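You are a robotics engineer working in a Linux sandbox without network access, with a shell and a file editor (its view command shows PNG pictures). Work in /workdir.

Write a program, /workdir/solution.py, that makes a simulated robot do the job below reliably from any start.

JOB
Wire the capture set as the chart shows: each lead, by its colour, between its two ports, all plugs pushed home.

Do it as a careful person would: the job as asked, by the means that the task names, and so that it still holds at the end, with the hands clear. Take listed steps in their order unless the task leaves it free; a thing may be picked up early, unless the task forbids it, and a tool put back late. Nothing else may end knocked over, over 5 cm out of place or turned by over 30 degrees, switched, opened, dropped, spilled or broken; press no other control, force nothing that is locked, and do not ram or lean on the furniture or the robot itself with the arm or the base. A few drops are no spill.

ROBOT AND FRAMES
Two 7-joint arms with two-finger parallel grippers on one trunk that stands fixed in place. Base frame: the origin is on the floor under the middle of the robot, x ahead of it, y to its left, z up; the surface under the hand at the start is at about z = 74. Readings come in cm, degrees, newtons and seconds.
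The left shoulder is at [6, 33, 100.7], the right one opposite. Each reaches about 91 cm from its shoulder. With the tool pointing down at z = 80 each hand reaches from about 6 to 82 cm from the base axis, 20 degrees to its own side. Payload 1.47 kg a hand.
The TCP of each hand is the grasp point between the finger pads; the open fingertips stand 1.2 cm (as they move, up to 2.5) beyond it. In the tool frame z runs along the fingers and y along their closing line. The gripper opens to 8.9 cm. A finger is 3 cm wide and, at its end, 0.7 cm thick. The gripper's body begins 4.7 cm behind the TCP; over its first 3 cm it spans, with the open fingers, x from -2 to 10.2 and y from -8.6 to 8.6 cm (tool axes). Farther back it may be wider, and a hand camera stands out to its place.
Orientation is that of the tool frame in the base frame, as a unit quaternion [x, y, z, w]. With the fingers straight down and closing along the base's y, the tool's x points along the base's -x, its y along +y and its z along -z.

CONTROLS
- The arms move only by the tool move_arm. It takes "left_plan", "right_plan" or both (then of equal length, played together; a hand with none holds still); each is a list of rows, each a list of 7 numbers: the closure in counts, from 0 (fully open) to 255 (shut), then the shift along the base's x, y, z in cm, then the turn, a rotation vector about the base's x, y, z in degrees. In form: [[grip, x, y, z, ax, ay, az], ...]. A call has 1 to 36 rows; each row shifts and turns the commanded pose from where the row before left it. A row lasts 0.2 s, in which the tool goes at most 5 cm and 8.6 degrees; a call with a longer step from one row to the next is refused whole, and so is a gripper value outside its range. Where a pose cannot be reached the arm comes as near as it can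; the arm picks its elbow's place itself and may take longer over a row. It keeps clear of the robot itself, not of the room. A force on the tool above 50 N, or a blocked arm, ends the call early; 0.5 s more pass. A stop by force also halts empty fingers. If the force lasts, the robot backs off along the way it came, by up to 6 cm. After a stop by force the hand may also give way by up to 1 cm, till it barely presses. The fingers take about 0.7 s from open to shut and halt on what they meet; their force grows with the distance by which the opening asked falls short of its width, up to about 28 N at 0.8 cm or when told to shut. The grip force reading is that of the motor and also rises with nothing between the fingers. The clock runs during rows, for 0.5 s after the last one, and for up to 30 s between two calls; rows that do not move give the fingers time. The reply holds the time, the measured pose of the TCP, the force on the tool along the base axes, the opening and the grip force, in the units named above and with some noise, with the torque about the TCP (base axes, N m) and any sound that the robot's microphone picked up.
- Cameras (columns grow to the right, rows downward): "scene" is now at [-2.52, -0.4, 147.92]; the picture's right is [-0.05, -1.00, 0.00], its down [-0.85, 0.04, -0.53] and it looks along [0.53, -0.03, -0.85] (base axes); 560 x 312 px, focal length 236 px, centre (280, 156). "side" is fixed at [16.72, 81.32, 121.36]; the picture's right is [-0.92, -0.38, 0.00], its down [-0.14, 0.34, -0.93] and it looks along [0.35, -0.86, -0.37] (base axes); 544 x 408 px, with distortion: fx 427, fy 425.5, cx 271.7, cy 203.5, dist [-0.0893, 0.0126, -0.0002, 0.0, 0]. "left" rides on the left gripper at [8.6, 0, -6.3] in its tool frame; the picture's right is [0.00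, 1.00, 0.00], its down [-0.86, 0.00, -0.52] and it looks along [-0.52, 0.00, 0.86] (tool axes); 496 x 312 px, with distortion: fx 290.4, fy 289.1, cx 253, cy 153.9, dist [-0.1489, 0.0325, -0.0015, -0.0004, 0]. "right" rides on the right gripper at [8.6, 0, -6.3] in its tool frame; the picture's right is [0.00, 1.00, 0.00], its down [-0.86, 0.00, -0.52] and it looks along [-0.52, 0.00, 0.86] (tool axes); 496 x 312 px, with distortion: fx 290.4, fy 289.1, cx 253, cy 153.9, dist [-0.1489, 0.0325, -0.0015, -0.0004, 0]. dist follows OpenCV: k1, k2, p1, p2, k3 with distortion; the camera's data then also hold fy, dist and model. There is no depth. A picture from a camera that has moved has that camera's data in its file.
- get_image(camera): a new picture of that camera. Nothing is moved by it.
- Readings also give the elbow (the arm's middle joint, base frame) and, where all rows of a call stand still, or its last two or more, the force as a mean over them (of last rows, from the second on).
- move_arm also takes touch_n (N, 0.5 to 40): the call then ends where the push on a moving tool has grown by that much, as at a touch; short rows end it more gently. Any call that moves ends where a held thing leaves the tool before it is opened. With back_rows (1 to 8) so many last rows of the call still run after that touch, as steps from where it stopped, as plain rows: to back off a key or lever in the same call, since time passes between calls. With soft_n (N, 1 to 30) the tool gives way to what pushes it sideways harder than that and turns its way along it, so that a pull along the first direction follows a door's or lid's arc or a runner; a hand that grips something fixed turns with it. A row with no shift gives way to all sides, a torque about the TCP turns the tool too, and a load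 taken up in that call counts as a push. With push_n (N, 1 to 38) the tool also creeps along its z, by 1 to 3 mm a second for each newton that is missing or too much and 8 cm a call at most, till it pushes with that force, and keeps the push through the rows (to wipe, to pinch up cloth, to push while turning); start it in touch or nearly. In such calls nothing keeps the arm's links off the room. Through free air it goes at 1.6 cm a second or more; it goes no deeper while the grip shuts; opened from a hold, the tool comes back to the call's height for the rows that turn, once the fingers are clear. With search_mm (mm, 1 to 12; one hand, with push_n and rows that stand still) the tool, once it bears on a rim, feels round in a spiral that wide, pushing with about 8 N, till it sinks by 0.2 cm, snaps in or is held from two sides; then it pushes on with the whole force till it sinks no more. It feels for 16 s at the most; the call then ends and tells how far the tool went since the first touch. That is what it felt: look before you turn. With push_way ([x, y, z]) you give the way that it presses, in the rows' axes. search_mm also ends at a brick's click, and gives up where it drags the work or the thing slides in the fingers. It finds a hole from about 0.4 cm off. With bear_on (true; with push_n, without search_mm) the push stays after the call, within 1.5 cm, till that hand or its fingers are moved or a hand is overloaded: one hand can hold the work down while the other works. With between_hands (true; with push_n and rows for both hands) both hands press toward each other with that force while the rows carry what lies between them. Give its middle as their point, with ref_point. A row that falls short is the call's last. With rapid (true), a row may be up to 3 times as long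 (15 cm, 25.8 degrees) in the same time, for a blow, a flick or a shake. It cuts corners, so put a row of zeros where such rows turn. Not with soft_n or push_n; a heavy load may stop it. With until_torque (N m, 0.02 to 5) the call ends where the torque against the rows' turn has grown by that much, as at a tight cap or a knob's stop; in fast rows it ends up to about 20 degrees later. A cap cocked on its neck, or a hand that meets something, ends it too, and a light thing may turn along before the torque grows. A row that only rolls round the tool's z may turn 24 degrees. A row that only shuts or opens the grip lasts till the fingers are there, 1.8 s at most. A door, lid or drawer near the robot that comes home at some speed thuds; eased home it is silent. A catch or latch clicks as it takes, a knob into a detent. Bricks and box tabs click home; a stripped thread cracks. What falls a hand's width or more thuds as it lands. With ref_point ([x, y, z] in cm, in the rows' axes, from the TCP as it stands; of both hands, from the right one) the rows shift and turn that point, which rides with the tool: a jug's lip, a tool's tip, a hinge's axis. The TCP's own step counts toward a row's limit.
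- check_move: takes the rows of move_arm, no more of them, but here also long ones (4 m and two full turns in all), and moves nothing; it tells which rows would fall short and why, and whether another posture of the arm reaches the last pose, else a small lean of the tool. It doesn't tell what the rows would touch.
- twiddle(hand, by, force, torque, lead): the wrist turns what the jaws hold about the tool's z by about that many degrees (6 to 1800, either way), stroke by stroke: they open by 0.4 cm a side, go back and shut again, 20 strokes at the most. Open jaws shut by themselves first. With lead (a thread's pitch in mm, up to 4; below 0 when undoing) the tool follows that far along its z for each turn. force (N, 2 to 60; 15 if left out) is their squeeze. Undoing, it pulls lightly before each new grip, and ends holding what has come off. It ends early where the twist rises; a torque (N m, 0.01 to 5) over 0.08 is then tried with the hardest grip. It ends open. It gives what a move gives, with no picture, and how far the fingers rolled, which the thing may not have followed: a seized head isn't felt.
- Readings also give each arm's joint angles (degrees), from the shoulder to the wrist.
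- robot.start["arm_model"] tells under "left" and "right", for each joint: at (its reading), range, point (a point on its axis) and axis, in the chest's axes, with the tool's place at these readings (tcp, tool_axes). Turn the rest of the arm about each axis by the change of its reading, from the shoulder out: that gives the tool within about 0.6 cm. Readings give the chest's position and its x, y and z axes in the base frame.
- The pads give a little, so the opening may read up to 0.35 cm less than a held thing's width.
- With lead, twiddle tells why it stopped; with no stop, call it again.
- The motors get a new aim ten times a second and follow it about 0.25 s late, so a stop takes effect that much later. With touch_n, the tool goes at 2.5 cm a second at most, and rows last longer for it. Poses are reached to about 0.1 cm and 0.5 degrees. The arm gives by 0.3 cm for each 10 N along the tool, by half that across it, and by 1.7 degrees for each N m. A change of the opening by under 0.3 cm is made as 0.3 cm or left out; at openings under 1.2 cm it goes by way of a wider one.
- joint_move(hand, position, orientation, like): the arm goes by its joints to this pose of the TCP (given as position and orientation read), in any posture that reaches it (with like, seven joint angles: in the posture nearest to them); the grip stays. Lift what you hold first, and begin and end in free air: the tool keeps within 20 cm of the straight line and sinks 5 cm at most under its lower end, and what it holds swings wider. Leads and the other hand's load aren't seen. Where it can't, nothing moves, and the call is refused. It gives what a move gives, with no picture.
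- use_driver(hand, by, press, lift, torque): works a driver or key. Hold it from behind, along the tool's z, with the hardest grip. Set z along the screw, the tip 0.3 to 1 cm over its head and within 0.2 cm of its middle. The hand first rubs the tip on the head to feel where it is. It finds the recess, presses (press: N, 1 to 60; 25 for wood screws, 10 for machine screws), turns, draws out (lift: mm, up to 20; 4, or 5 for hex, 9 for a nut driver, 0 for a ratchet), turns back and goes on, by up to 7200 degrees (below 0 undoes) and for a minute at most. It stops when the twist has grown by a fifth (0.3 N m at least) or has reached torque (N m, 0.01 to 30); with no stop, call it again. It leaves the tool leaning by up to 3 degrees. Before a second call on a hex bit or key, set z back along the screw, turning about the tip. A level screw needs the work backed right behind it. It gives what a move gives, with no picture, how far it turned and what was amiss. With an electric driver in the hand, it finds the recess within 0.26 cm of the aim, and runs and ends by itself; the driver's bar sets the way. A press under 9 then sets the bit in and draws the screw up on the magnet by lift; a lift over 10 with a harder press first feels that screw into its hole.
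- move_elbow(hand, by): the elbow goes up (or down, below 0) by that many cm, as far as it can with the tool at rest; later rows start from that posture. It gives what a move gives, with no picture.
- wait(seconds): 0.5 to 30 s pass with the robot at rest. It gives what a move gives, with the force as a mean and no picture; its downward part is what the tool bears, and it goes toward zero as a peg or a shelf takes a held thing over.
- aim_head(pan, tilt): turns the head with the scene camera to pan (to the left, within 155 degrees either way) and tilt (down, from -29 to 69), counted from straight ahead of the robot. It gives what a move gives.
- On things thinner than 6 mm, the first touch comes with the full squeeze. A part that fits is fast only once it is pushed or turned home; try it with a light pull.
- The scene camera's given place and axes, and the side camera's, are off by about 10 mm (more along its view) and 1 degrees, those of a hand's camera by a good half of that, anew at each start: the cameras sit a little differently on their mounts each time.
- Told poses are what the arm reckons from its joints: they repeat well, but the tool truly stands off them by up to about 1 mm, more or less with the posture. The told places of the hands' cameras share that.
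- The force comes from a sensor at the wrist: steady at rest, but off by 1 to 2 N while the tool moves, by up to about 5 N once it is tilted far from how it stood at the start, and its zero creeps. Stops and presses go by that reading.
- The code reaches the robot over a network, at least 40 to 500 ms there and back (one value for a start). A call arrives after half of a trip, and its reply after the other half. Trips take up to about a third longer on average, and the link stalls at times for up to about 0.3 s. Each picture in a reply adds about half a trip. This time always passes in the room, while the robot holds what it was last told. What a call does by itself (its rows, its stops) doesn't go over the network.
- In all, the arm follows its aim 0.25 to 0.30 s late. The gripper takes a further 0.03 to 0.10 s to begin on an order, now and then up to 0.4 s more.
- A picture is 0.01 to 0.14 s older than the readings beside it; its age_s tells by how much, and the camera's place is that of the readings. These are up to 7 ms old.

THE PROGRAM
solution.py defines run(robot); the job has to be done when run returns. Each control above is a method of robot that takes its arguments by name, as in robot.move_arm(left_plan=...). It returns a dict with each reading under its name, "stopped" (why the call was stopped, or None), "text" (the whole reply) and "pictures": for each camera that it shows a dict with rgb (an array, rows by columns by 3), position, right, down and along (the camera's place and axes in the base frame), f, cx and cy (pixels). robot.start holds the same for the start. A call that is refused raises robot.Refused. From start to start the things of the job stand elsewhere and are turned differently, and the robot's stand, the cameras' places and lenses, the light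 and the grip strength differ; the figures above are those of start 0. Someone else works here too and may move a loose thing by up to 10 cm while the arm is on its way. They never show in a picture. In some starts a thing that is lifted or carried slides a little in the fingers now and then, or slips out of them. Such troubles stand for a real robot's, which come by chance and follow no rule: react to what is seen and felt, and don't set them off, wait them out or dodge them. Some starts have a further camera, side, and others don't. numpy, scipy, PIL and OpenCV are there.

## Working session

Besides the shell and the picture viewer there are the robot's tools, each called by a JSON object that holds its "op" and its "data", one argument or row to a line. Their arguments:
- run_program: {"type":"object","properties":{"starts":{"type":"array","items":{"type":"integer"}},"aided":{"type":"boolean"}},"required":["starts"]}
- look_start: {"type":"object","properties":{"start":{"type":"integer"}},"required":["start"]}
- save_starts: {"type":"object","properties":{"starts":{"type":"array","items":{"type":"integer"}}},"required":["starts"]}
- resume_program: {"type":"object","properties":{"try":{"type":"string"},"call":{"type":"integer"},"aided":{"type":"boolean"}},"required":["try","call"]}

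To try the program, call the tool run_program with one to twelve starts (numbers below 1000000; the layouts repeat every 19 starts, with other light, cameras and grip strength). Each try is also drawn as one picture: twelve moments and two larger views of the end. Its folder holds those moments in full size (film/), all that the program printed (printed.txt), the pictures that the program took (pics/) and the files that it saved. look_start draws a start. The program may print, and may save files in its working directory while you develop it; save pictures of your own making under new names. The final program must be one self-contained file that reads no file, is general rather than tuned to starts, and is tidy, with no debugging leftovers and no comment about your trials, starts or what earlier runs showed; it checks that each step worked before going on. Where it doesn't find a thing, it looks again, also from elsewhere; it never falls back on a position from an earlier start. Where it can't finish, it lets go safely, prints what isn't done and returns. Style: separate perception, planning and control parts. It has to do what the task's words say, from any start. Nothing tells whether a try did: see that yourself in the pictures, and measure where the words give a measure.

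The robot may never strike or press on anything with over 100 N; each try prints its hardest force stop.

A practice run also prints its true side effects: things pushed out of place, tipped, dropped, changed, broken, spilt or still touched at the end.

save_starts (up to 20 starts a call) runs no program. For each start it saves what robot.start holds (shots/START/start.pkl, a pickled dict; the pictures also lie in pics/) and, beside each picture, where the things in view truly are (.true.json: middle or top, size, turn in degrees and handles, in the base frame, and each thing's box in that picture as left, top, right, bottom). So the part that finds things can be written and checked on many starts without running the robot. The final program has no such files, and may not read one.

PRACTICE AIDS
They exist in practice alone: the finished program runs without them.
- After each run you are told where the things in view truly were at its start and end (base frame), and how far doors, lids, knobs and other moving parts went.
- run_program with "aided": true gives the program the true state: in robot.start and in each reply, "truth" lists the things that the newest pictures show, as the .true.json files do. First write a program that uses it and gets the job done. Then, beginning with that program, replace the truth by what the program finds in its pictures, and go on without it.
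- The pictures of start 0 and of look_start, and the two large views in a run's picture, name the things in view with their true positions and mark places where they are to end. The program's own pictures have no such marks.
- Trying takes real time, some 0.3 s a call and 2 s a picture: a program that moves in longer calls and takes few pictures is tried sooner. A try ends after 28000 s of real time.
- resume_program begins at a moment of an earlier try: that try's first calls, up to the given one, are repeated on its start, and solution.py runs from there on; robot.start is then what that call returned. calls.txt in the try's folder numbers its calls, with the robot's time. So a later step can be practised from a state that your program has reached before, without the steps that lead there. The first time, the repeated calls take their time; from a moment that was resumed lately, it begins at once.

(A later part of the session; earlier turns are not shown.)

```bash
cd /workdir && cat src/e_plan.py
```

```text
# ======================================================================================
# Planning: postures
# ======================================================================================


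def within_reach(side, points, way=-UP):
    """Whether this hand, pointing that way, reaches the points and stays clear of the other arm's foot."""
    span = np.linalg.norm(points - way * WRIST_BEHIND_TCP - SHOULDER * [1, SIDES[side], 1], axis=-1)
    return (span > WRIST_REACH[0]) & (span < WRIST_REACH[1]) & (from_other_arm(side, points) > 20)


def from_other_arm(side, points):
    return np.linalg.norm((points - SHOULDER * [1, -SIDES[side], 1])[..., :2], axis=-1)


def glide_steps(start, end, step, turn):
    """The number of equal steps from one pose to another, and the shift and the turn of each."""
    shift, swing = end[0] - start[0], (end[1] * start[1].inv()).as_rotvec(degrees=True)
    count = int(max(1, np.ceil(np.linalg.norm(shift) / step), np.ceil(np.linalg.norm(swing) / turn)))
    return count, shift / count, swing / count


class Kinematics:
    """An arm's joints, for many postures at once. Like the arm itself, they follow the tool with the
    least turning."""
    EASY_LOW = np.array([-60, -90, -10, 25, -100, -30, -155.0])
    EASY_HIGH = np.array([130, 90, -10, 160, 100, 150, 155.0])
    ELBOW_ROOM = 52.0
    LEVER = 20.0

    def __init__(self, side, start):
        model, chest, chest_axes = start["arm_model"][side], start["chest position"], np.array(start["chest axes"])
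        self.side = side
        self.zero = np.array(model["at"], float)
        self.points = np.array(model["point"]) @ chest_axes + chest
        self.axes = unit(np.array(model["axis"]) @ chest_axes)
        self.tcp = np.array(model["tcp"]) @ chest_axes + chest
        self.tool = (np.array(model["tool_axes"]) @ chest_axes).T
        self.low, self.high = np.array(model["range"], float).T + [[2], [-2]]

    def forward(self, postures, pose):
        """By how much the tool misses a pose; a point on each joint's axis; how each joint moves the tool."""
        turns = Rotation.from_rotvec((self.axes * (postures - self.zero)[..., None]).reshape(-1, 3), degrees=True)
        turns = turns.as_matrix().reshape(len(postures), -1, 3, 3)
        frame, shift, points, axes = np.tile(np.eye(3), (len(postures), 1, 1)), 0, [], []
        for k, (point, axis) in enumerate(zip(self.points, self.axes)):
            points.append(frame @ point + shift)
            axes.append(frame @ axis)
            frame = frame @ turns[:, k]
            shift = points[-1] - frame @ point
        tcp, points, axes = frame @ self.tcp + shift, np.stack(points, 1), np.stack(axes, 1)
        askew = (pose[1] * Rotation.from_matrix(frame @ self.tool).inv()).as_rotvec()
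        return (np.c_[pose[0] - tcp, self.LEVER * askew], points,
                np.concatenate([np.cross(axes, tcp[:, None] - points), self.LEVER * axes], 2))

    def toward(self, postures, pose, free):
        """The postures after one step toward a pose with the free joints."""
        miss, _, effects = self.forward(postures, pose)
        effects = effects * free[..., None]
        step = np.degrees(effects @ np.linalg.solve(effects.transpose(0, 2, 1) @ effects + np.eye(6), miss[..., None]))[..., 0]
        return postures + step / np.maximum(np.abs(step).max(1, keepdims=True) / 25, 1)

    def follow(self, postures, pose):
        for _ in range(2):
            wished = self.toward(postures, pose, np.ones_like(postures))
            postures = np.clip(wished, self.low, self.high)
            if (postures != wished).any():
                postures = np.clip(self.toward(postures, pose, postures == wished), self.low, self.high)
        return postures

    def effort(self, postures, pose):
        """How hard each posture is on the arm: over 100 where it falls short or crowds something."""
        miss, points, _ = self.forward(postures, pose)
        strain = (postures - np.clip(postures, self.EASY_LOW, self.EASY_HIGH)) * [1, 1, 0.2, 1, 1, 1, 1]
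        at_stop = np.maximum(6 - np.minimum(postures - self.low, self.high - postures), 0)
        elbow_out = np.abs(points[:, 3, 1]) - self.ELBOW_ROOM
        crowded = (elbow_out > 0) | (from_other_arm(self.side, np.vstack([points[0, 5], pose[0]])).min() < 17)
        return (np.linalg.norm(strain, axis=1) + 3 * at_stop.max(1) + 3 * np.maximum(elbow_out + 8, 0)
                + 300 * np.linalg.norm(miss, axis=1) + 100 * crowded)

    def postures(self, pose):
        """Postures that hold the tool at a pose, with the elbow swung more and more to either side."""
        pair, onward, found = np.array([[45.0, 0, -10, 100, 0, 80, 0]] * 2), np.outer([1, -1], np.eye(7)[2]), []
        for _ in range(16):
            pair = self.toward(pair, pose, np.arange(7) != 2)
        for _ in range(14):
            found.append(pair)
            idle = np.linalg.svd(self.forward(pair, pose)[2])[0][..., -1]
            onward = idle * np.sign((idle * onward).sum(1, keepdims=True))
            pair = self.toward(pair + 14 * onward, pose, np.ones(7))
        found = np.vstack(found)
        return np.c_[found[:, :-1], wrap(found[:, -1])]

    def course(self, poses):
        """The posture to begin in for going through the poses, and the greatest effort on the way."""
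        postures = first = self.follow(np.clip(self.postures(poses[0]), self.low, self.high), poses[0])
        efforts = self.effort(postures, poses[0])
        for start, end in itertools.pairwise(poses):
            count, shift, swing = glide_steps(start, end, 8, 15)
            for k in range(1, count + 1) if efforts.min() < 100 else []:
                pose = start[0] + k * shift, Rotation.from_rotvec(k * swing, degrees=True) * start[1]
                postures = self.follow(postures, pose)
                efforts = np.maximum(efforts, self.effort(postures, pose))
        return first[efforts.argmin()], efforts.min()


def camera_pose(place, yaw, tilt):
    """The tool's pose that puts its camera at a place, looking tilt degrees ahead of straight down."""
    rotation = tool_rotation(yaw, tilt - 31)
    return place - rotation.apply(CAMERA_ORIGIN), rotation


# ======================================================================================
# Planning: grasps
# ======================================================================================

PLUG_PITCH = 5.0
PLUG_PLAY = 1.2
HANG = 20.5
LAID_REACH = 17.7
LAID_SPREAD = 9.0


def plug_grasp(plug):
    """The tool's pose that holds a plug from behind, the fingers just short of its front and its underside."""
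    lean = np.radians(PLUG_PITCH)
    ahead = FINGERTIP * np.sin(lean) + FINGER_HALF_WIDTH * np.cos(lean)
    below = FINGERTIP * np.cos(lean) + FINGER_HALF_WIDTH * np.sin(lean)
    offset = [plug.kind.length / 2 - 0.5 - ahead, 0, below + 0.13 - plug.kind.height / 2]
    return placed(offset, plug.centre, plug.yaw), tool_rotation(plug.yaw, PLUG_PITCH)


def home_grasp(colour, port):
    """The tool's pose that holds a plug home in its port."""
    return plug_grasp(seated_plug(colour, port))


def hands_for_plug(colour, plug, port):
    poses = plug_grasp(plug), home_grasp(colour, port)
    return {side for side in SIDES if all(within_reach(side, at, turn.apply([0, 0, 1])) for at, turn in poses)}


def finger_zone(plug):
    """The part of the bench that has to be bare for taking a plug."""
    side = (plug.kind.width + PLUG_PLAY) / 2 + FINGER_THICKNESS
    return placed(patch((-2.2, 2.0), (-side, side), 0.5), plug.centre, plug.yaw)


def overhead_cost(bench, from_clutter, point, yaw, gap):
    """How badly the gripper's body and camera crowd other things when the fingers are down at a point."""
    side = 4.6 + 0.45 * gap
    outline = np.vstack([patch((-2, 2), (-side, side), 1), patch((-10.2, -2), (-2.5, 2.5), 1)])
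    room = bench.read(from_clutter, placed(outline, point, yaw))
    return 3 * max(1.2 - room.min(), 0) + 0.5 * (room < 0.1).sum()


@dataclass
class Pinch:
    """A place to take a cable: inward heads into its bend; quarter is the tool's yaw from there."""
    point: np.ndarray
    inward: float
    quarter: float
    gap: float
    off_middle: float
    cost: float

    @property
    def yaw(self):
        return self.inward + self.quarter

    def pose(self, height):
        """The tool's pose with the fingertips this far above the bench."""
        return self.point + UP * (height + FINGERTIP - CABLE_LEVEL), tool_rotation(self.yaw)


def find_pinches(bench, lead, clutter):
    """Places near the middle of a lead's cable where the fingers find room, the best first."""
    from_clutter = bench.distance_to(clutter)
    from_others = bench.distance_to(clutter | (bench.coloured(set(KINDS) - {lead.colour}) > 0.3))
    middle, span = len(lead.cable) // 2, int(FINGER_HALF_WIDTH / CABLE_STEP)
    own, pinches = cKDTree(lead.cable[:, :2]), []
    for k in range(max(middle - 40, 2 * span), min(middle + 41, len(lead.cable) - 2 * span), 2):
        chord = lead.cable[[k - span, k + span]]
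        point, along = (chord.mean(0) + lead.cable[k]) / 2, bearing(chord[1] - chord[0])
        bend = lead.cable[max(k - 4 * span, 0):k + 4 * span + 1].mean(0) - point
        inward = along + 90 * np.sign(bend @ heading(along + 90) + 1e-9)
        far = cKDTree(np.delete(lead.area, np.s_[max(k - 5 * span, 0):min(k + 5 * span, len(lead.cable))], 0)[:, :2])
        off_middle = abs(k - middle) * CABLE_STEP
        for gap in (1.4, 1.8, 2.2):
            jaws = patch((-FINGER_HALF_WIDTH, FINGER_HALF_WIDTH), (-gap / 2 - FINGER_THICKNESS, gap / 2 + FINGER_THICKNESS), 0.1)
            tips, jaws = (placed(part, point, along)[:, :2] for part in (jaws[np.abs(jaws[:, 1]) > gap / 2 - 0.05], jaws))
            room = min(bench.read(from_others, jaws).min(), far.query(jaws)[0].min() - CABLE_RADIUS)
            own_room = own.query(tips)[0].min() - CABLE_RADIUS
            for quarter in (90, -90):
                cost = (0.4 * off_middle + 8 * max(0.5 - room, 0) + 8 * max(0.2 - own_room, 0) - 0.5 * own_room
                        + overhead_cost(bench, from_clutter, point, inward + quarter, gap))
                pinches.append(Pinch(point, inward, quarter, gap, off_middle, cost))
    return sorted(pinches, key=lambda pinch: pinch.cost)


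@dataclass
class Site:
    """A place to lay a lead: where the middle of its cable comes to lie, and the way its plugs point."""
    point: np.ndarray
    yaw: float


def carry_course(lead, pinch, site, turn):
    """The tool's poses for peeling a lead off the bench, taking it over, and laying it down plugs
    first. turn is the angle by which the tool swings on the way."""
    yaw, start, end = pinch.yaw, pinch.pose(0)[0], site.point + UP * (FINGERTIP - CABLE_RADIUS)
    to_plugs = (np.mean([plug.centre for plug in lead.plugs], axis=0) - pinch.point) * [1, 1, 0]
    top = HANG + pinch.off_middle + 5 + max(CABLE_LENGTH - 1 - len(lead.cable) * CABLE_STEP, 0)
    peel = [(start + to_plugs * share + UP * top * height, tool_rotation(yaw))
            for share, height in ((0.15, 0.37), (0.5, 0.76), (0.6, 1))]
    radius = LAID_REACH + 0.3 + pinch.off_middle
    end = end - heading(site.yaw) * np.clip(pinch.off_middle - 4, 0, 2)
    hang = end + heading(site.yaw) * (radius - 1) + UP * top
    over = [(peel[-1][0] + (hang - peel[-1][0]) * share, tool_rotation(yaw + turn * share)) for share in (0.25, 0.5, 0.75, 1)]
    lay = [(end + heading(site.yaw) * radius * (1 - np.cos(angle)) + UP * ((radius + 1) * np.sin(angle) + 0.4), over[-1][1])
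           for angle in np.radians([88, 75, 60, 45, 30, 15, 0])]
    return peel, over, lay


# ======================================================================================
# Planning: the order of work
# ======================================================================================


def plain_lead(colour, plugs):
    """A lead whose cable lies in a plain U behind two plugs."""
    first, second = (plug.tail for plug in plugs)
    depth = (CABLE_LENGTH - 0.5 * np.linalg.norm(first - second)) / 2
    angles = np.linspace(0, np.pi, 60)[:, None]
    cable = ((first + second) / 2 + np.cos(angles) * (first - second) / 2
             - np.abs(np.sin(angles)) ** 0.8 * depth * heading(plugs[0].yaw))
    return Lead(colour, plugs, evenly_spaced(cable, CABLE_STEP))


def laid_lead(colour, site):
    return plain_lead(colour, [Plug(KINDS[colour], placed([LAID_REACH - 0.4, side * LAID_SPREAD / 2, 0], site.point, site.yaw), site.yaw)
                               for side in (1, -1)])


def distance(first, second):
    return cKDTree(first[:, :2]).query(second[:, :2])[0].min()


def hands_for_site(site):
    poses = site.point + np.array([UP * FINGERTIP, heading(site.yaw) * LAID_REACH + UP * (HANG + 8)])
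    return {side for side in SIDES if within_reach(side, poses).all()}


def find_sites(bench, ports, clutter):
    """Places for laying a lead: lanes that head for the ports, and places crosswise beside them."""
    face, left, right = ports[0].place[0], ports[0].place[1], ports[-1].place[1]
    level = bench.height + CABLE_RADIUS
    from_clutter = bench.distance_to(clutter)

    def usable(site):
        return (hands_for_site(site) and bench.read(from_clutter, laid_lead("blue", site).area).min() > 2
                and min(overhead_cost(bench, from_clutter, site.point, site.yaw + quarter, 2.2) for quarter in (90, -90)) == 0)

    sites = [Site(np.array([face - 28, y, level]), 0.0) for y in np.arange(right - 2, left + 1, 2.0)]
    for side, end in ((1, left), (-1, right)):
        for beyond, yaw in ((0, 90), (3, 90), (7, 90), (24, -90), (28, -90), (33, -90)):
            choices = [Site(np.array([face - back, end + side * beyond, level]), side * yaw) for back in (23.5, 22, 20.5)]
            sites += list(filter(usable, choices))[:1]
    return list(filter(usable, sites))


def pairing(lead, ports):
    """Which plug goes to which port, and which first: the one that leads the way, so that its cable
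    is not drawn across the other."""
    pairs = list(zip(sorted(lead.plugs, key=lambda plug: -plug.centre[1]), ports))
    return pairs if sum(port.place[1] - plug.centre[1] for plug, port in pairs) > 0 else pairs[::-1]


class Order:
    """Finds the cheapest run of carries and wirings that gets the loose leads into their ports.

    A state tells for each loose lead where it is: where it lies now, at a site, or wired. covers
    holds the colours of an upper and a lower lead; surcharges are keyed by a colour and a deed.
    """
    HERE, WIRED = -1, -2

    def __init__(self, bench, leads, ports, clutter, sites, covers, surcharges):
        self.bench, self.leads, self.sites, self.covers, self.surcharges = bench, leads, sites, covers, surcharges
        self.from_clutter = bench.distance_to(clutter)
        self.from_fixed = bench.distance_to(clutter | (bench.coloured(set(KINDS) - {lead.colour for lead in leads}) > 0.3))
        self.ports = [ports[lead.colour] for lead in leads]
        for name in ("shape", "apart", "plug_room", "in_the_way", "wiring", "hindrance", "hands"):
            setattr(self, name, functools.cache(getattr(self, name)))

    def shape(self, k, at):
        colour = self.leads[k].colour
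        if at == self.WIRED:
            return plain_lead(colour, [seated_plug(colour, port) for port in self.ports[k]])
        return self.leads[k] if at == self.HERE else laid_lead(colour, self.sites[at])

    def apart(self, k, at, other, other_at):
        return distance(self.shape(k, at).area, self.shape(other, other_at).area)

    def plug_room(self, k, at, other=None, other_at=None):
        """The cost of taking a lead's plugs next to another lead, or next to what is fixed."""
        zone = np.vstack([finger_zone(plug) for plug in self.shape(k, at).plugs])
        room = self.bench.read(self.from_fixed, zone).min() if other is None else distance(self.shape(other, other_at).area, zone)
        return 6 * max(0.8 - room, 0) + (0 if at == self.HERE else 0.5 * max(2.3 - room, 0))

    def in_the_way(self, k, at, other, other_at):
        """Whether another loose lead lies where this one passes on its way to its ports."""
        swept = ConvexHull(np.vstack([self.shape(k, at).area, self.shape(k, self.WIRED).area])[:, :2]).equations
        return (self.shape(other, other_at).area[:, :2] @ swept[:, :2].T + swept[:, 2]).max(1).min() < 0.7

    def wiring(self, k, at):
        """The cost of wiring a lead from a place, apart from the other loose leads."""
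        lead = self.shape(k, at)
        pairs = (first, port), (second, _) = pairing(lead, self.ports[k])
        unreached = not all(hands_for_plug(lead.colour, *pair) for pair in pairs)
        stretch = np.linalg.norm(seated_plug(lead.colour, port).tail - second.tail)
        askew = max(abs(wrap(plug.yaw)) for plug in lead.plugs)
        inner = lead.cable[16:-16]
        cramped = min(distance(finger_zone(plug), np.vstack([inner, other.area])) for plug, other in ((first, second), (second, first)))
        overhead = sum(overhead_cost(self.bench, self.from_clutter, plug.centre - 2 * heading(plug.yaw), plug.yaw,
                                     plug.kind.width + PLUG_PLAY) for plug in lead.plugs)
        return (20 * unreached + overhead + 0.01 * stretch + 0.2 * max(stretch - 22, 0) + 0.03 * max(askew - 40, 0)
                + 6 * max(0.6 - cramped, 0) + self.plug_room(k, at) + self.surcharges[lead.colour, "wire"] * (at == self.HERE))

    def hindrance(self, k, other):
        """The cost of lifting a lead while another still lies where it does now."""
        lead, neighbour = self.leads[k], self.leads[other]
        return 4.0 * ((neighbour.colour, lead.colour) in self.covers) + 0.7 * (distance(neighbour.area, lead.middle[None]) < 2.5)

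    def hands(self, k, at):
        if at != self.HERE:
            return hands_for_site(self.sites[at])
        cable = self.leads[k].cable
        near_middle = cable[len(cable) // 2 - 20:len(cable) // 2 + 21] + UP * FINGERTIP
        return {side for side in SIDES if within_reach(side, near_middle).sum() > 4}

    def steps(self, state):
        """The steps that can follow a state: their costs, and which lead goes where."""
        for k, at in enumerate(state):
            if at == self.WIRED:
                continue
            others = [(j, place) for j, place in enumerate(state) if j != k]
            loose = [(j, place) for j, place in others if place != self.WIRED]
            yield (self.wiring(k, at) + sum(self.plug_room(k, at, *other) for other in others)
                   + 5 * sum(self.in_the_way(k, at, *other) for other in loose)), k, self.WIRED
            lift = 1.0
            if at == self.HERE:
                lift += self.surcharges[self.leads[k].colour, "carry"]
                lift += sum(self.hindrance(k, j) for j, place in loose if place == self.HERE)
            for site in range(len(self.sites)):
                room = min((self.apart(k, site, *other) for other in loose), default=9)
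                if site != at and room > 0.8 and self.hands(k, at) & self.hands(k, site):
                    yield lift + 0.25 * max(3 - room, 0), k, site

    def best(self):
        """The cheapest run of steps, each a lead and its site, or None for wiring it."""
        def least_left(state):
            return sum(min(self.wiring(k, at), 1.2) for k, at in enumerate(state) if at != self.WIRED)

        queue, done = [(0.0, 0.0, (self.HERE,) * len(self.leads), ())], set()
        while True:
            _, cost, state, run = heapq.heappop(queue)
            if set(state) == {self.WIRED}:
                DEBUG.append((round(float(cost), 2), len(done), run))
                return [(self.leads[k], None if to == self.WIRED else self.sites[to]) for k, to in run]
            if state not in done:
                done.add(state)
                for price, k, to in self.steps(state):
                    after = state[:k] + (to,) + state[k + 1:]
                    if after not in done:
                        heapq.heappush(queue, (cost + price + least_left(after), cost + price, after, run + ((k, to),)))
```

```bash
cd /workdir && cat src/f_arm.py
```

```text
# ======================================================================================
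# Control: one arm
# ======================================================================================


class Setback(Exception):
    """A step did not work; the job may go on after a fresh look."""


class Arm:
    """One arm with its gripper and its camera."""

    def __init__(self, robot, side):
        self.robot, self.side, self.reading = robot, side, robot.start
        self.kinematics = Kinematics(robot.start["arm_model"][side], robot.start["chest position"], robot.start["chest axes"])
        self.closure = 0.0
        self.parked = False
        self.mount_error = self.bench_chroma = None

    @property
    def position(self):
        return np.array(self.reading[f"{self.side}_position"])

    @property
    def rotation(self):
        return Rotation.from_quat(self.reading[f"{self.side}_orientation"])

    @property
    def gap(self):
        return self.reading[f"{self.side}_finger_gap"]

    def rows(self, poses, step, turn=8.0):
        """Rows that lead through the poses in straight lines."""
        position, rotation, rows = self.position, self.rotation, []
        for next_position, next_rotation in poses:
            shift, swing = next_position - position, (next_rotation * rotation.inv()).as_rotvec(degrees=True)
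            count = int(max(1, np.ceil(np.linalg.norm(shift) / step), np.ceil(np.linalg.norm(swing) / turn)))
            rows += [[self.closure, *map(float, shift / count), *map(float, swing / count)]] * count
            position, rotation = next_position, next_rotation
        return rows

    def still(self, count):
        return [[self.closure, 0, 0, 0, 0, 0, 0]] * count

    def play(self, rows, **options):
        """Plays rows; returns why they were stopped, if they were."""
        self.parked = False
        for first in range(0, len(rows), 36):
            self.reading = self.robot.move_arm(**{f"{self.side}_plan": rows[first:first + 36]}, **options)
            if self.reading["stopped"]:
                return self.reading["stopped"]
        return None

    def glide(self, *poses, step=3.0, rest=0):
        """Goes through poses in free air."""
        stopped = self.play(self.rows(poses, step) + self.still(rest))
        if stopped or np.linalg.norm(self.position - poses[-1][0]) > 0.8:
            raise Setback(f"the {self.side} hand did not get where it was sent: {stopped or 'out of reach'}")

    def shift(self, by, step=3.0):
        self.glide((self.position + by, self.rotation), step=step)

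    def feel_to(self, pose, step=0.3, force=3.0):
        """Goes slowly to a pose; tells whether it touched something on the way."""
        return bool(self.play(self.rows([pose], step), touch_n=force))

    def can_follow(self, poses):
        reply = self.robot.check_move(**{f"{self.side}_plan": self.rows(poses, 100, 180)})
        return f"{self.side} hand would fall short" not in reply

    def grip(self, gap):
        closure = float(np.interp(gap, [0, 1.56, 2.63, 3.67, 5.38, FULLY_OPEN], [255, 210, 180, 150, 100, 0]))
        if closure != self.closure:
            self.closure = closure
            self.play(self.still(2))

    @contextlib.contextmanager
    def holding(self):
        """While this lasts, a setback puts what is still held back where it was taken."""
        origin, rotation = self.position, self.rotation
        try:
            yield
        except Setback:
            self.play(self.still(4))
            if self.gap > 0.1:
                height = max(self.position[2], origin[2] + 6)
                self.play(self.rows([(np.r_[self.position[:2], height], self.rotation), (np.r_[origin[:2], height], rotation)], 2))
                self.feel_to((origin, rotation), step=0.5)
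            raise

    def push_in(self, search_mm):
        """Pushes the held plug into the port before it; tells whether it was heard to snap home."""
        self.play(self.still(3), push_n=25, push_way=[1, 0, 0], search_mm=search_mm)
        DEBUG.append(('push', self.position, self.reading.get('heard'), self.reading.get(f'the {self.side} tool went since the first touch'), (self.reading['stopped'] or '')[28:70]))
        return "snap" in str(self.reading.get("heard"))

    def is_near(self, pose, posture):
        angles = self.reading[f"{self.side}_joint angles"]
        return not self.parked and np.linalg.norm(self.position - pose[0]) < 6.5 and np.abs(angles - posture).max() < 45

    def travel(self, pose, posture):
        """Goes by the joints to a pose high above the bench."""
        self.parked = False
        try:
            self.reading = self.robot.joint_move(hand=self.side, position=pose[0].tolist(),
                                                 orientation=pose[1].as_quat().tolist(), like=posture.tolist())
        except self.robot.Refused as refusal:
            raise Setback(f"the {self.side} arm found no way: {refusal}") from refusal
        if self.reading["stopped"]:
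            raise Setback(f"the {self.side} arm was stopped: {self.reading['stopped']}")

    def picture(self):
        return self.robot.get_image(camera=self.side)["pictures"][self.side]

    def pictures_open_and_shut(self):
        pictures = {}
        for gap in (0, FULLY_OPEN) if self.closure > 127 else (FULLY_OPEN, 0):
            self.grip(gap)
            pictures[gap] = self.picture()
        return pictures[FULLY_OPEN], pictures[0]

    def view(self, picture=None):
        return View(picture or self.picture(), self.mount_error, self.bench_chroma)


class Hands:
    """The two arms: one works at a time, while the other waits high up at its own side."""

    def __init__(self, robot, bench):
        self.arms = [Arm(robot, side) for side in SIDES]
        self.bench = bench

    @property
    def safe_height(self):
        return self.bench.height + 19

    def rise(self, arm):
        if arm.position[2] < self.safe_height - 1:
            arm.shift(UP * (self.safe_height - arm.position[2]))

    def park(self, arm):
        if not arm.parked:
            self.rise(arm)
            pose = np.array([27.0, 42 * SIDES[arm.side], 136]), tool_rotation(70 * SIDES[arm.side])
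            arm.travel(pose, arm.kinematics.course([pose])[0])
            arm.parked = True

    def above(self, pose):
        return np.array([*pose[0][:2], max(pose[0][2], self.safe_height)]), pose[1]

    def ways(self, courses):
        """The ways to go through one of these courses of poses, the easiest first: each an arm, the
        course's number and the posture to begin in."""
        found = []
        for arm, (number, poses) in itertools.product(self.arms, enumerate(courses)):
            posture, effort = arm.kinematics.course([self.above(poses[0]), *poses])
            if effort < 100:
                found.append((effort + 15 * arm.parked, arm, number, posture))
        return [way[1:] for way in sorted(found, key=lambda way: way[0])]

    def bring(self, arm, pose, posture):
        """Brings an arm to a pose from above, with the other one out of its way."""
        for other in self.arms:
            if other is not arm:
                self.park(other)
        if arm.mount_error is None:
            self.calibrate(arm)
        if not arm.is_near(pose, posture):
            self.rise(arm)
            arm.travel(self.above(pose), posture)
        if np.linalg.norm(arm.position - pose[0]) > 0.3 or (pose[1] * arm.rotation.inv()).magnitude() > 0.03:
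            arm.glide(pose, rest=1)

    def go(self, *poses):
        """Brings the arm that does it most easily to one of these poses, and returns that arm."""
        for arm, number, posture in self.ways([[pose] for pose in poses]):
            self.bring(arm, poses[number], posture)
            return arm
        raise Setback("no arm reaches that place")

    def calibrate(self, arm):
        """Learns how an arm's camera sits and what colour the bench has in it, with the fingers seen
        against the bench."""
        for x, y in ((36, 0), (33, 8), (39, -8), (31, -14)):
            pose = np.array([x, y, self.bench.height + 34]), tool_rotation(0, -40)
            arm.travel(pose, arm.kinematics.course([pose])[0])
            pictures = arm.pictures_open_and_shut()
            arm.mount_error = find_mount_error(*pictures)
            if arm.mount_error is not None:
                arm.bench_chroma = bench_colour(past_the_fingers(*pictures), pose[0] - UP * 34)
                return
        raise Setback(f"the {arm.side} camera does not show its fingers clearly")

    def let_go(self):
        """Whatever went wrong: opens the fingers if they hold something, and gets clear."""
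        for arm in self.arms:
            if not arm.parked:
                arm.play(arm.still(1))
                if arm.closure == 255:
                    arm.grip(arm.gap + 1.0)
                arm.play(arm.rows([self.above((arm.position, arm.rotation))], 2))
```

```bash
cd /workdir && cat src/g_job.py
```

```text
# ======================================================================================
# Control: looking
# ======================================================================================

HOVER = 8.0


class Scene:
    """What is known of the bench, and the looks that find it out."""

    def __init__(self, robot):
        self.bench = Bench(NOMINAL_TABLE)
        self.hands = Hands(robot, self.bench)
        self.face = None
        self.row = []
        self.ports = {}
        self.leads = {}
        self.upper = {}

    @property
    def unwired(self):
        return [colour for colour, ports in self.ports.items() if not all(port.filled for port in ports)]

    @property
    def clutter(self):
        return self.bench.clutter(self.leads.values()) & (self.bench.cells[..., 0] > self.face - 30)

    def look_down(self, x, y, height=42.0):
        """Maps the bench from above a point."""
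        place = np.array([x, y, self.bench.height + height])
        arm = self.hands.go(camera_pose(place, 0, 3), camera_pose(place, 180, -3))
        self.bench.update(arm.view(past_the_fingers(*arm.pictures_open_and_shut())), place, 0.85 * height)

    def feel_bench(self):
        """Takes the bench's height from a touch at a bare spot."""
        room = self.bench.distance_to(self.bench.bare < 0.5)
        spots = placed(patch((-22, -14), (-12, 12), 1), [self.face, 0, self.bench.height], 0)
        spot = spots[self.bench.read(room, spots).argmax()]
        arm = self.hands.go(*((spot + UP * (FINGERTIP + 3), tool_rotation(yaw)) for yaw in (0, 180)))
        arm.grip(0)
        if not arm.feel_to((spot + UP * (FINGERTIP - 3), arm.rotation)):
            raise Setback("the bench was not felt")
        self.bench.set_height(arm.position[2] - FINGERTIP)

    def look_ahead(self, back, y, height, pitch):
        arm = self.hands.go((np.array([self.face - back, y, self.bench.height + height]), tool_rotation(0, pitch)))
        arm.grip(FULLY_OPEN)
        return arm

    def learn_wiring(self, middle):
        """Reads the chart and finds the ports that it speaks of, looking about a y."""
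        for back, aside in ((13, 2), (18, -3), (16, 8), (22, 0)):
            chart = read_chart(self.look_ahead(back, middle + aside, 31, 58).picture())
            if chart:
                break
        else:
            raise Setback("the chart could not be read")
        for back, stands in ((8, (26, 14, 2, -10, -22)), (9, (-36, -26, -16, -6, 4, 14, 24, 34))):
            views = [self.look_ahead(back, middle + aside, 15, 32).view() for aside in stands]
            face = find_face(views, self.bench.height, self.face + np.arange(-3, 2, 0.25))
            row = find_ports(views, face, self.bench.height, 2 * len(chart))
            if row and all(row[k].is_round == KINDS[colour].round_port for colour in chart for k in chart[colour]):
                self.face, self.row = face, row
                self.ports = {colour: [row[k] for k in chart[colour]] for colour in chart}
                return
        raise Setback("the ports were not found")

    def get_bearings(self):
        """Finds the bench, the chart and the ports."""
        for arm in self.hands.arms:
            self.hands.park(arm)
        self.look_down(40, 0, 46)
        self.face = self.bench.back_edge()
        leads = filter(None, (find_lead(self.bench, colour) for colour in KINDS))
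        middle = np.mean([plug.centre[1] for lead in leads for plug in lead.plugs] or [0])
        self.feel_bench()
        self.learn_wiring(middle)
        self.look_down(self.face - 19, self.row[-1].place[1] - 12)
        self.look_down(self.face - 19, self.row[0].place[1] - 8)

    def survey(self, y):
        """Finds every lead that is not wired yet, looking first above a y, then from elsewhere."""
        middle = np.mean([port.place[1] for port in self.row]) - 5
        first = np.clip(y, middle - 22, middle + 8)
        for back, y, height in ((19, first, 42), (19, middle - 22, 42), (19, middle + 14, 42), (15, first, 32),
                                (24, middle, 36), (14, middle + 14, 32), (14, middle - 10, 32)):
            self.look_down(self.face - back, y, height)
            found = {colour: find_lead(self.bench, colour) for colour in self.unwired}
            self.leads = {colour: lead for colour, lead in found.items() if lead}
            if len(self.leads) == len(found):
                break
        if not self.leads:
            raise Setback("no loose lead is to be seen")
        for colour, lead in self.leads.items():
            for port in self.ports[colour]:
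                if min(np.linalg.norm((plug.centre - port.place)[:2]) for plug in lead.plugs) > 4:
                    port.filled = False

    def covers(self):
        """The colours of the upper and the lower lead wherever two loose ones cross."""
        for pair in itertools.combinations(sorted(self.leads), 2):
            first, second = (self.leads[colour] for colour in pair)
            points = meeting_points(first, second)
            if not len(points):
                self.upper.pop(pair, None)
            elif pair not in self.upper:
                place = (points.min(0) + points.max(0)) / 2 + UP * 25
                arm = self.hands.go(camera_pose(place, 0, 0), camera_pose(place, 180, 0))
                arm.grip(FULLY_OPEN)
                view = arm.view()
                more = showing(view, first, second) - showing(view, second, first)
                DEBUG.append(('cross', pair, showing(view, first, second), showing(view, second, first)))
                self.upper[pair] = None if abs(more) < 0.2 else pair if more > 0 else pair[::-1]
        return set(self.upper.values())

    def forget(self, lead):
        """Drops what is known of how a lead lies."""
        self.bench.forget(lead)
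        self.upper = {pair: order for pair, order in self.upper.items() if lead.colour not in pair}


# ======================================================================================
# Control: carrying a lead
# ======================================================================================


def choose_pinch(scene, lead, site, arms):
    """The best way for one of these arms to take a lead to a site: the arm, its pinch, the angle by
    which it swings, and the posture to begin in."""
    clutter, options, best = scene.clutter, [], None
    from_clutter = scene.bench.distance_to(clutter)
    for pinch in find_pinches(scene.bench, lead, clutter):
        alike = any(pinch.quarter == other.quarter and np.linalg.norm(pinch.point - other.point) < 1.2 for other in options)
        if not alike and pinch.cost < 9 and any(within_reach(arm.side, pinch.point + UP * FINGERTIP) for arm in arms):
            options.append(pinch)
    for pinch in options[:14]:
        cost = pinch.cost + overhead_cost(scene.bench, from_clutter, site.point, site.yaw + pinch.quarter, pinch.gap)
        if best and cost > best[0]:
            continue
        short = wrap(site.yaw - pinch.inward)
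        for arm, turn in itertools.product(arms, (short, short - 360 * np.sign(short))):
            peel, over, lay = carry_course(lead, pinch, site, turn)
            down = pinch.pose(0)
            posture, effort = arm.kinematics.course([scene.hands.above(down), down, peel[-1], *over, lay[3], lay[-1]])
            total = cost + effort / 40 + abs(turn) / 300 + 0.2 * arm.parked
            if effort < 100 and (not best or total < best[0]):
                best = total, arm, pinch, turn, posture
    if not best:
        raise Setback(f"no hand can take the {lead.colour} lead there")
    return best[1:]


def take_cable(arm, pinch):
    """Feels down to the bench on both sides of a cable and shuts the fingers on it."""
    arm.grip(pinch.gap)
    arm.glide(pinch.pose(2.5), step=2)
    arm.feel_to(pinch.pose(-0.5))
    DEBUG.append(('down', arm.position - pinch.pose(0)[0]))
    arm.shift(UP * 0.08)
    arm.grip(0)
    DEBUG.append(('gap', arm.gap))
    if not 0.1 < arm.gap < 0.5:
        raise Setback("the fingers did not get the cable alone")


def carry(scene, lead, site):
    """Takes a lead by the middle of its cable and lays it down straight at a site."""
    arms = [arm for arm in scene.hands.arms if arm.side in hands_for_site(site)]
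    arm, pinch, turn, posture = choose_pinch(scene, lead, site, arms)
    for _ in range(3):
        scene.hands.bring(arm, pinch.pose(HOVER), posture)
        view, seen_from = arm.view(), pinch
        scene.bench.update(view, pinch.point, 5.5)
        lead = followed(view, lead, pinch.point)
        if not lead:
            raise Setback("the lead has been moved")
        scene.leads[lead.colour] = lead
        arm, pinch, turn, posture = choose_pinch(scene, lead, site, [arm])
        if np.linalg.norm(pinch.point - seen_from.point) < 2.5 and abs(wrap(pinch.yaw - seen_from.yaw)) < 50:
            break
    else:
        raise Setback("there is no steady place to take the cable")
    peel, over, lay = carry_course(lead, pinch, site, turn)
    DEBUG.append(('pinch', arm.side, pinch.point, pinch.yaw, pinch.gap, pinch.off_middle, pinch.cost, turn))
    if not arm.can_follow([pinch.pose(0), *peel, *over, *lay]):
        raise Setback("the arm cannot follow the whole carry")
    take_cable(arm, pinch)
    scene.forget(lead)
    with arm.holding():
        arm.glide(*peel, step=2)
        arm.glide(*over, step=2, rest=4)
    arm.glide(*lay, step=1.5)
    arm.grip(2.2)
    arm.shift(UP * 3, step=1.5)


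# ======================================================================================
# Control: plugging in
# ======================================================================================


def raised(pose, height, back=0.0):
    return pose[0] + [-back, 0, height], pose[1]


def take_plug(arm, plug, pose):
    """Comes down on a plug and shuts the fingers on it."""
    arm.glide(raised(pose, 2), step=2)
    if arm.feel_to(pose, step=0.5, force=4) and arm.position[2] > pose[0][2] + 0.2:
        raise Setback("the fingers met something beside the plug")
    arm.grip(0)
    DEBUG.append(('gap', arm.gap))
    if abs(arm.gap - plug.kind.width) > 0.22:
        raise Setback("the fingers did not get the plug squarely")


def release_plug(arm, plug, home):
    """Lets go of a plug in its port and goes to where the camera sees it well."""
    arm.grip(plug.kind.width + 0.8)
    arm.glide(raised((arm.position, home[1]), 3, back=0.5), step=1.5)
    arm.glide(raised(home, HOVER, back=1), rest=1)


def see_home(arm, colour, port, snapped=False, doubted=False):
    """Looks at a port from above and pushes its plug on until it is home; tells whether it had to."""
    plug, home = seated_plug(colour, port), home_grasp(colour, port)
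    for pushes in range(4):
        out = standing_out(arm.view(), colour, port)
        port.filled = out is not None
        if not port.filled:
            raise Setback(f"the {colour} plug is not in its port")
        if snapped and out < 0.3:
            port.leeway = max(port.leeway, out + 0.1)
        if out < port.leeway and (pushes or not doubted):
            return pushes > 0
        if pushes < 3:
            take_plug(arm, plug, raised(home, 0, back=out))
            snapped = arm.push_in(search_mm=2)
            release_plug(arm, plug, home)
    raise Setback(f"the {colour} plug does not go home")


def plug_in(scene, lead, plug, port):
    """Takes a loose plug to its port and pushes it home."""
    pose, home = plug_grasp(plug), home_grasp(lead.colour, port)
    between = [(pose[0] + (home[0] - pose[0]) * share + UP * 6, tool_rotation(wrap(plug.yaw) * (1 - share), PLUG_PITCH))
               for share in (0.33, 0.67)]
    ways = scene.hands.ways([[pose, *between, home]])
    if not ways:
        raise Setback(f"no hand reaches both the {lead.colour} plug and its port")
    arm, _, posture = ways[0]
    scene.hands.bring(arm, raised(pose, HOVER), posture)
    arm.grip(plug.kind.width + PLUG_PLAY)
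    fitted, amiss = fit_plug(arm.view(), lead.colour, plug)
    DEBUG.append(('fit', arm.side, fitted.centre, fitted.yaw, amiss, fitted.centre - plug.centre))
    if amiss > 0.3:
        raise Setback(f"the {lead.colour} plug is not where it was seen")
    take_plug(arm, fitted, plug_grasp(fitted))
    scene.forget(lead)
    before = plug.kind.tip + 0.4
    with arm.holding():
        arm.glide((arm.position + UP * 7, arm.rotation), raised(home, 5, back=before + 2.5), step=2)
        arm.glide(raised(home, 0, back=before + 1), step=1.5)
        arm.feel_to(raised(home, 0, back=before), step=0.5, force=6)
        DEBUG.append(('home', home[0]))
        snapped = arm.push_in(search_mm=5)
        if not snapped and arm.position[0] < home[0][0] - plug.kind.tip + 0.25:
            arm.shift([-3, 0, 0], step=1)
            raise Setback(f"the {lead.colour} plug did not find its port")
    port.filled = True
    release_plug(arm, plug, home)
    see_home(arm, lead.colour, port, snapped, doubted=not snapped)


def inspect(scene):
    """Looks at every port; tells whether all plugs were found home without another push."""
    pushed = False
    for port in scene.row:
        colour = next(colour for colour, ports in scene.ports.items() if port in ports)
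        home = home_grasp(colour, port)
        arm = scene.hands.go(raised(home, HOVER, back=1))
        arm.grip(KINDS[colour].width + 0.8)
        pushed |= see_home(arm, colour, port)
    return not pushed


# ======================================================================================
# Control: the job
# ======================================================================================

MOST_STEPS = 60
MOST_SETBACKS_IN_A_ROW = 10


class Job:
    """Looks, plans one step, does it, and looks again, until every plug is home."""

    def __init__(self, robot):
        self.scene = Scene(robot)
        self.carries = collections.Counter()
        self.failures = collections.Counter()
        self.deed, self.changed_y = None, 0.0
        self.done = False

    def surcharges(self):
        """What makes deeds dearer: that they have failed, or that a lead has been carried often."""
        dearer = collections.Counter({deed: 0.8 * count for deed, count in self.failures.items()})
        dearer.update({(colour, "carry"): 0.8 * (count - 1) for colour, count in self.carries.items()})
        return dearer

    def wire(self, lead, plug, port):
        self.deed, self.changed_y = (lead.colour, "wire"), lead.middle[1]
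        plug_in(self.scene, lead, plug, port)

    def work_on_leads(self):
        """Finishes a lead that is half wired, or else does the first step of the cheapest order."""
        scene = self.scene
        scene.survey(self.changed_y)
        for colour, lead in scene.leads.items():
            empty, other = sorted(scene.ports[colour], key=lambda port: port.filled)
            if other.filled:
                self.wire(lead, max(lead.plugs, key=lambda plug: np.linalg.norm(plug.centre - other.place)), empty)
                return
        clutter = scene.clutter
        lead, site = Order(scene.bench, list(scene.leads.values()), scene.ports, clutter,
                           find_sites(scene.bench, scene.row, clutter), scene.covers(), self.surcharges()).best()[0]
        if site:
            self.deed, self.changed_y = (lead.colour, "carry"), lead.middle[1]
            carry(scene, lead, site)
            self.changed_y = laid_lead(lead.colour, site).area[:, 1].mean()
            self.carries[lead.colour] += 1
            del self.failures[lead.colour, "wire"]
        else:
            self.wire(lead, *pairing(lead, scene.ports[lead.colour])[0])

    def step(self):
        self.deed = None
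        if not self.scene.ports:
            self.scene.get_bearings()
            self.changed_y = np.mean([port.place[1] for port in self.scene.row])
        elif self.scene.unwired:
            self.work_on_leads()
        else:
            self.done = inspect(self.scene)
        del self.failures[self.deed]

    def work(self):
        setbacks = 0
        for _ in range(MOST_STEPS):
            try:
                self.step()
                setbacks = 0
            except Setback as setback:
                print(f"Setback: {setback}.")
                setbacks += 1
                self.failures[self.deed] += 1
                self.scene.hands.let_go()
            if self.done or setbacks >= MOST_SETBACKS_IN_A_ROW:
                return

    def report(self):
        if self.done:
            return "Done: all plugs were seen home in their ports."
        unwired = self.scene.unwired if self.scene.ports else list(KINDS)
        return f"Not done: leads not wired: {', '.join(unwired)}." if unwired else "Not done: not every plug was seen to be home."


def run(robot):
    job = Job(robot)
    job.work()
    for arm in job.scene.hands.arms:
        with contextlib.suppress(Setback):
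            job.scene.hands.park(arm)
    print(job.report())
```

```bash
cd /workdir && cat exp/shim.py exp/env.py exp/base.py exp/replay.py exp/calls.py; cat /tmp/p.py /tmp/k3.py /tmp/s.py; ls exp runs
```

```text
# ---------------------------------------------------------------- development shim
import pickle, traceback, time as _time
np.set_printoptions(precision=2, suppress=True, linewidth=200)
MOST_STEPS = 28
MOST_SETBACKS_IN_A_ROW = 5
class _Log(list):
    def append(self, x):
        if _REC: note(' '.join(('%.2f' % v if isinstance(v, float) else str(v)) for v in x))
_REC = None
DEBUG = _Log()
def note(text):
    _REC.notes.append('%4d %6.1f %s' % (len(_REC.calls), _REC.clock, text)); open('notes.txt', 'a').write(_REC.notes[-1] + '\n')
class Recorder:
    def __init__(s, robot):
        s.robot = robot; s.start = robot.start; s.Refused = robot.Refused; s.calls = []; s.notes = []; s.clock = 0; s.truth = None; s.npic = 0
    def __getattr__(s, name):
        def call(**kw):
            try: r = getattr(s.robot, name)(**kw)
            except s.Refused as e:
                s.calls.append((name, kw, str(e))); note('REFUSED %s %s' % (name, e)); raise
            s.calls.append((name, kw, r)); s.clock = r.get('clock', s.clock)
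            if r.get('stopped') and not ({'touch_n', 'push_n'} & set(kw)): note('STOP %s' % r['stopped'])
            if r.get('heard') and 'push_n' not in kw: note('HEARD %s' % r['heard'])
            if name == 'get_image':
                s.truth = r.get('truth'); cv2.imwrite('p%04d.jpg' % len(s.calls), r['pictures'][kw['camera']]['rgb'][..., ::-1])
            return r
        return call
def _truth(colour):
    return [(np.round(np.array(t['centre']) - heading(t['yaw'] + 90) * KINDS[colour].tip / 2, 2).tolist(), wrap(t['yaw'] + 90), t['tilt']) for t in _REC.truth or [] if t['name'] == colour + ' plug']
def _wrap(cls, name, before=None, after=None):
    f = getattr(cls, name)
    def g(self, *a, **k):
        if before: before(self, *a)
        r = f(self, *a, **k)
        if after: after(self, r, *a)
        return r
    setattr(cls, name, g)
def _wrapf(name, before=None, after=None):
    f = globals()[name]
    def g(*a, **k):
        if before: before(*a)
        r = f(*a, **k)
        if after: after(r, *a)
        return r
    globals()[name] = g
_wrap(Scene, 'get_bearings', after=lambda j, r: note('face %.2f table %.2f z %.2f y %s' % (j.face, j.bench.height, j.row[0].place[2], np.array([p.place[1] for p in j.row]))))
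_wrapf('carry', before=lambda j, l, s: note('== CARRY %s -> %s %s' % (l.colour, s.point[:2], s.yaw)))
_wrapf('plug_in', before=lambda j, l, p, port: note('== PLUG %s %s %s -> %.1f' % (l.colour, p.centre[:2], p.yaw, port.place[1])))
_wrapf('inspect', before=lambda j: note('== INSPECT'))
_wrapf('standing_out', after=lambda r, v, c, p: note('truth %s' % _truth(c)) if _REC.truth else None)
_wrap(Scene, 'survey', after=lambda j, r, *a: note('survey ' + ' '.join('%s:%s' % (c[0], [np.r_[p.centre[:2], p.yaw].round().astype(int).tolist() for p in l.plugs]) for c, l in j.leads.items())))
_print = print
def print(*a):
    _print(*a)
    if _REC: note('!! ' + ' '.join(map(str, a)))
_run = run
def run(robot):
    global _REC
    _REC = Recorder(robot)
    try: _run(_REC)
    except Exception:
        note(traceback.format_exc()); _print(traceback.format_exc()[-600:])
    finally:
        pickle.dump((robot.start, _REC.calls), open('record.pkl', 'wb')); _print('end', _REC.clock, len(_REC.calls))
import sys,glob,pickle,os,time; sys.path[:0]=['/workdir/exp','/workdir']
from mont import mont
from offs import off
def load(f): return pickle.load(open(f,'rb'))
for _f in sorted(glob.glob('/workdir/src/[a-y]_*.py')): exec(compile(open(_f).read(),_f,'exec'))
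S9=[2,3,4,5,6,7,8,10,11,12,14,17]
def told_mount(s,h):
    st=load(f'/workdir/shots/{s}/start.pkl'); o,a=told_place(st['pictures'][h]); R=Rotation.from_quat(st[h+'_orientation'])
    return R.inv().apply(o-st[h+'_position']),R.inv().apply(a)
DEBUG=[]
COL={'orange':(0,110,255),'yellow':(0,255,255),'green':(0,255,0),'blue':(255,120,0)}
def draw(bench,leads=(),box=(14,58,-42,40),o=(0,0),k=6,extra=()):
    y,x=np.meshgrid(np.arange(box[3],box[2],-1/k)+o[1],np.arange(box[1],box[0],-1/k)+o[0]); G=np.dstack([x,y])
    im=sum(bench.read(bench.shares[c],G)[...,None]*COL[c] for c in COL)*.8+bench.read(bench.clutter([l for l in leads if l])*1.,G)[...,None]*60
    im=np.clip(im,0,255).astype(np.uint8)
    P=lambda p:np.round(np.c_[(box[3]+o[1]-np.atleast_2d(p)[:,1])*k,(box[1]+o[0]-np.atleast_2d(p)[:,0])*k]).astype(np.int32)
    for l in leads:
        if l is None: continue
        cv2.polylines(im,[P(l.cable)],False,(255,255,255),1); cv2.circle(im,tuple(P(l.cable[len(l.cable)//2])[0].tolist()),3,(255,0,255),-1)
        for p in l.plugs: cv2.arrowedLine(im,tuple(P(p.tail)[0].tolist()),tuple(P(p.centre+3*heading(p.yaw))[0].tolist()),(255,255,255),1)
    for pts,c in extra: cv2.polylines(im,[P(pts)],True,c,1)
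    return im
PY=np.array([28.45,23.6,17.5,13.3,9.1,4.9,-4.3,-14.5]); CH={'orange':[0,2],'blue':[1,3],'yellow':[4,6],'green':[5,7]}
def restore(robot, run):
    st, calls = pickle.load(open(f'/workdir/runs/{run}/record.pkl', 'rb'))
    robot.start = {**st, **robot.start}
    sc = Scene(robot); s = pickle.load(open(f'/workdir/exp/state_{run}.pkl', 'rb'))
    for a, (m, c) in zip(sc.hands.arms, s['m']):
        a.mount_error, a.bench_chroma = m, c; a.parked = a.position[2] > 130
        a.closure = float(np.interp(a.gap, [0, 1.56, 2.63, 3.67, 5.38, FULLY_OPEN], [255, 210, 180, 150, 100, 0]))
    sc.face = s['face']; sc.bench.set_height(s['h']); sc.row = [Port(*p) for p in s['row']]
    return sc
def tr(arm, colour):
    arm.picture(); return [(t['centre'], t['yaw'], t['tilt']) for t in _REC.truth if t['name'] == colour + ' plug' and t['centre'][2] > 76]
def fm(arm):
    return np.array(arm.reading[arm.side + '_contact_force']), np.array(arm.reading[arm.side + '_moment'])
class Stop(BaseException): pass
class Replay:
    class Refused(Exception): pass
    def __init__(s, run, upto):
        s.start, s.calls = load(f'/workdir/runs/{run}/record.pkl'); s.k = 0; s.upto = upto
    def __getattr__(s, name):
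        def call(**kw):
            if s.k >= min(s.upto, len(s.calls)): raise Stop
            n, k, r = s.calls[s.k]
            if n != name: print('diverged at', s.k + 1, n, name); raise Stop
            s.k += 1
            if isinstance(r, str): raise s.Refused(r)
            return r
        return call
def replay(run, upto):
    r = Replay(run, upto); j = Job(r)
    try: j.work()
    except Stop: pass
    j.rec = r
    return j
exec(open('/workdir/exp/env.py').read())
run,a,b=sys.argv[1],int(sys.argv[2]),int(sys.argv[3])
st,calls=load(f'/workdir/runs/{run}/record.pkl')
r1=lambda v:' '.join('%.1f'%x for x in v); r0=lambda v:' '.join('%.0f'%x for x in v)
def eul(q):
    R=Rotation.from_quat(q)*Rotation.from_quat([0,1,0,0]).inv(); p,x,y=R.as_euler('yxz',degrees=True); return 'yaw %.0f pitch %.0f roll %.0f'%(y,-p,x)
for i in range(a-1,min(b,len(calls))):
    n,k,r=calls[i]
    if n=='get_image': print(i+1,'img',k['camera']); continue
    h=k.get('hand') or ('left' if 'left_plan' in k else 'right')
    if isinstance(r,str): print(i+1,n,h,r1(k['position']),eul(k['orientation']),'like',r0(k['like']),'REF',r[:60]); continue
    if n=='check_move': print(i+1,'check',r['text'][-260:].replace('\n',' ')); continue
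    print(i+1,n[0],h[0],len(k.get(h+'_plan',[])),r1(r[h+'_position']),eul(r[h+'_orientation']),'g %.2f'%r[h+'_finger_gap'],'| j',r0(r[h+'_joint angles']),'| e',r0(r[h+'_elbow']),('like '+r0(k['like'])) if 'like' in k else '',(r['stopped'] or '')[14:75])
exec(open('/workdir/exp/env.py').read())
M,W=load('exp/mounts.pkl')
ims=[]
def costs(o,run):
    st=[-1]*4
    for k,to in run:
        yield [p for p,kk,t in o.steps(tuple(st)) if (kk,t)==(k,to)][0]; st[k]=to
for s in S9:
    h='r'; ox,oy=off(s); a=load(f'runs/009_start{s}/{h}sur0.pkl')
    v=View(past_the_fingers(a,load(f'runs/009_start{s}/{h}sur1.pkl')),M[s,h],W[s,h])
    b=Bench(74); b.update(v,v.origin,55)
    leads=[find_lead(b,c) for c in KINDS]; ports=[Port(np.array([55+ox,y+oy,77.2]),0) for y in PY]
    cl=b.clutter(leads)&(b.cells[...,0]>25+ox); t=time.time()
    sites=find_sites(b,ports,cl)
    o=Order(b,leads,{c:[ports[i] for i in CH[c]] for c in CH},cl,sites,{}); run=o.best()
    print(s,round(b.back_edge()-ox,1),len(sites),round(time.time()-t,1),DEBUG[-1][:2],' '.join(l.colour[0]+('W' if z is None else '%.0f/%.0f'%(z.point[1]-oy,z.yaw))+'(%.1f)'%c for (l,z),c in zip(run,costs(o,DEBUG[-1][2]))))
    ex=[]
    for l in leads:
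        p=find_pinches(b,l,cl)[0]; ex.append((placed([[-1.55,-p.gap/2-.7,0],[1.55,-p.gap/2-.7,0],[1.55,p.gap/2+.7,0],[-1.55,p.gap/2+.7,0]],p.point,p.inward+90),(255,0,255)))
        if p.cost>1: print('    ',l.colour,p.off_middle,p.gap,round(p.cost,1))
    ex+=[(laid_lead(l.colour,z).cable,COL[l.colour]) for l,z in run if z]
    ims.append(draw(b,leads,o=(ox,oy),box=(14,58,-46,36),extra=ex))
mont(ims,'v/a.png',3,labels=[str(s) for s in S9])
exec(open('/workdir/exp/env.py').read())
np.set_printoptions(precision=0,suppress=True,linewidth=200)
st=load('/workdir/shots/7/start.pkl'); K=Kinematics('left',st)
home=home_grasp('orange',Port(np.array([50,33.45,77.2]),False))
P=K.postures(home); m,pts,_=K.forward(P,home); e=K.effort(P,home)
for k in list(range(27,0,-2))+list(range(0,28,2)): print(P[k],pts[k,3],'%.2f'%np.linalg.norm(m[k]),int(e[k]))
exec(open('/workdir/exp/env.py').read()); exec(open('/workdir/exp/replay.py').read())
for run in sys.argv[1:]:
    run,n=run.split(':'); j=replay(run,int(n)); s=j.scene
    pickle.dump(dict(m=[(a.mount_error,a.bench_chroma) for a in s.hands.arms],face=s.face,h=s.bench.height,row=[(p.place,p.is_round) for p in s.row]),open(f'exp/state_{run}.pkl','wb')); print(j.rec.k,[a.mount_error is not None for a in s.hands.arms])
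exp:
arm0.py
arm1.py
base.py
cal.pkl
cal.py
calls.py
charts.pkl
e1.py
env.py
geo.py
lib.py
mounts.pkl
mounts1.0.pkl
mounts1.6.pkl
mounts2.2.pkl
offs.py
p1.py
proto.py
pushes.py
replay.py
shim.py
state.pkl
state_014_start14.pkl
state_014_start2.pkl
state_014_start7.pkl
state_014_start8.pkl

runs:
002_start0
003_start0
004_start0
005_start0
006_start0
007_start1
007_start9
008_start0
008_start1
008_start13
008_start9
009_start10
009_start11
009_start12
009_start14
009_start17
009_start2
009_start3
009_start4
009_start5
009_start6
009_start7
009_start8
010_start1
010_start11
010_start8
011_start11
012_start11
013_start1
014_start0
014_start11
014_start12
014_start14
014_start2
014_start4
014_start7
014_start8
015_start14
016_start14
017_start2
018_start14
019_start14
```

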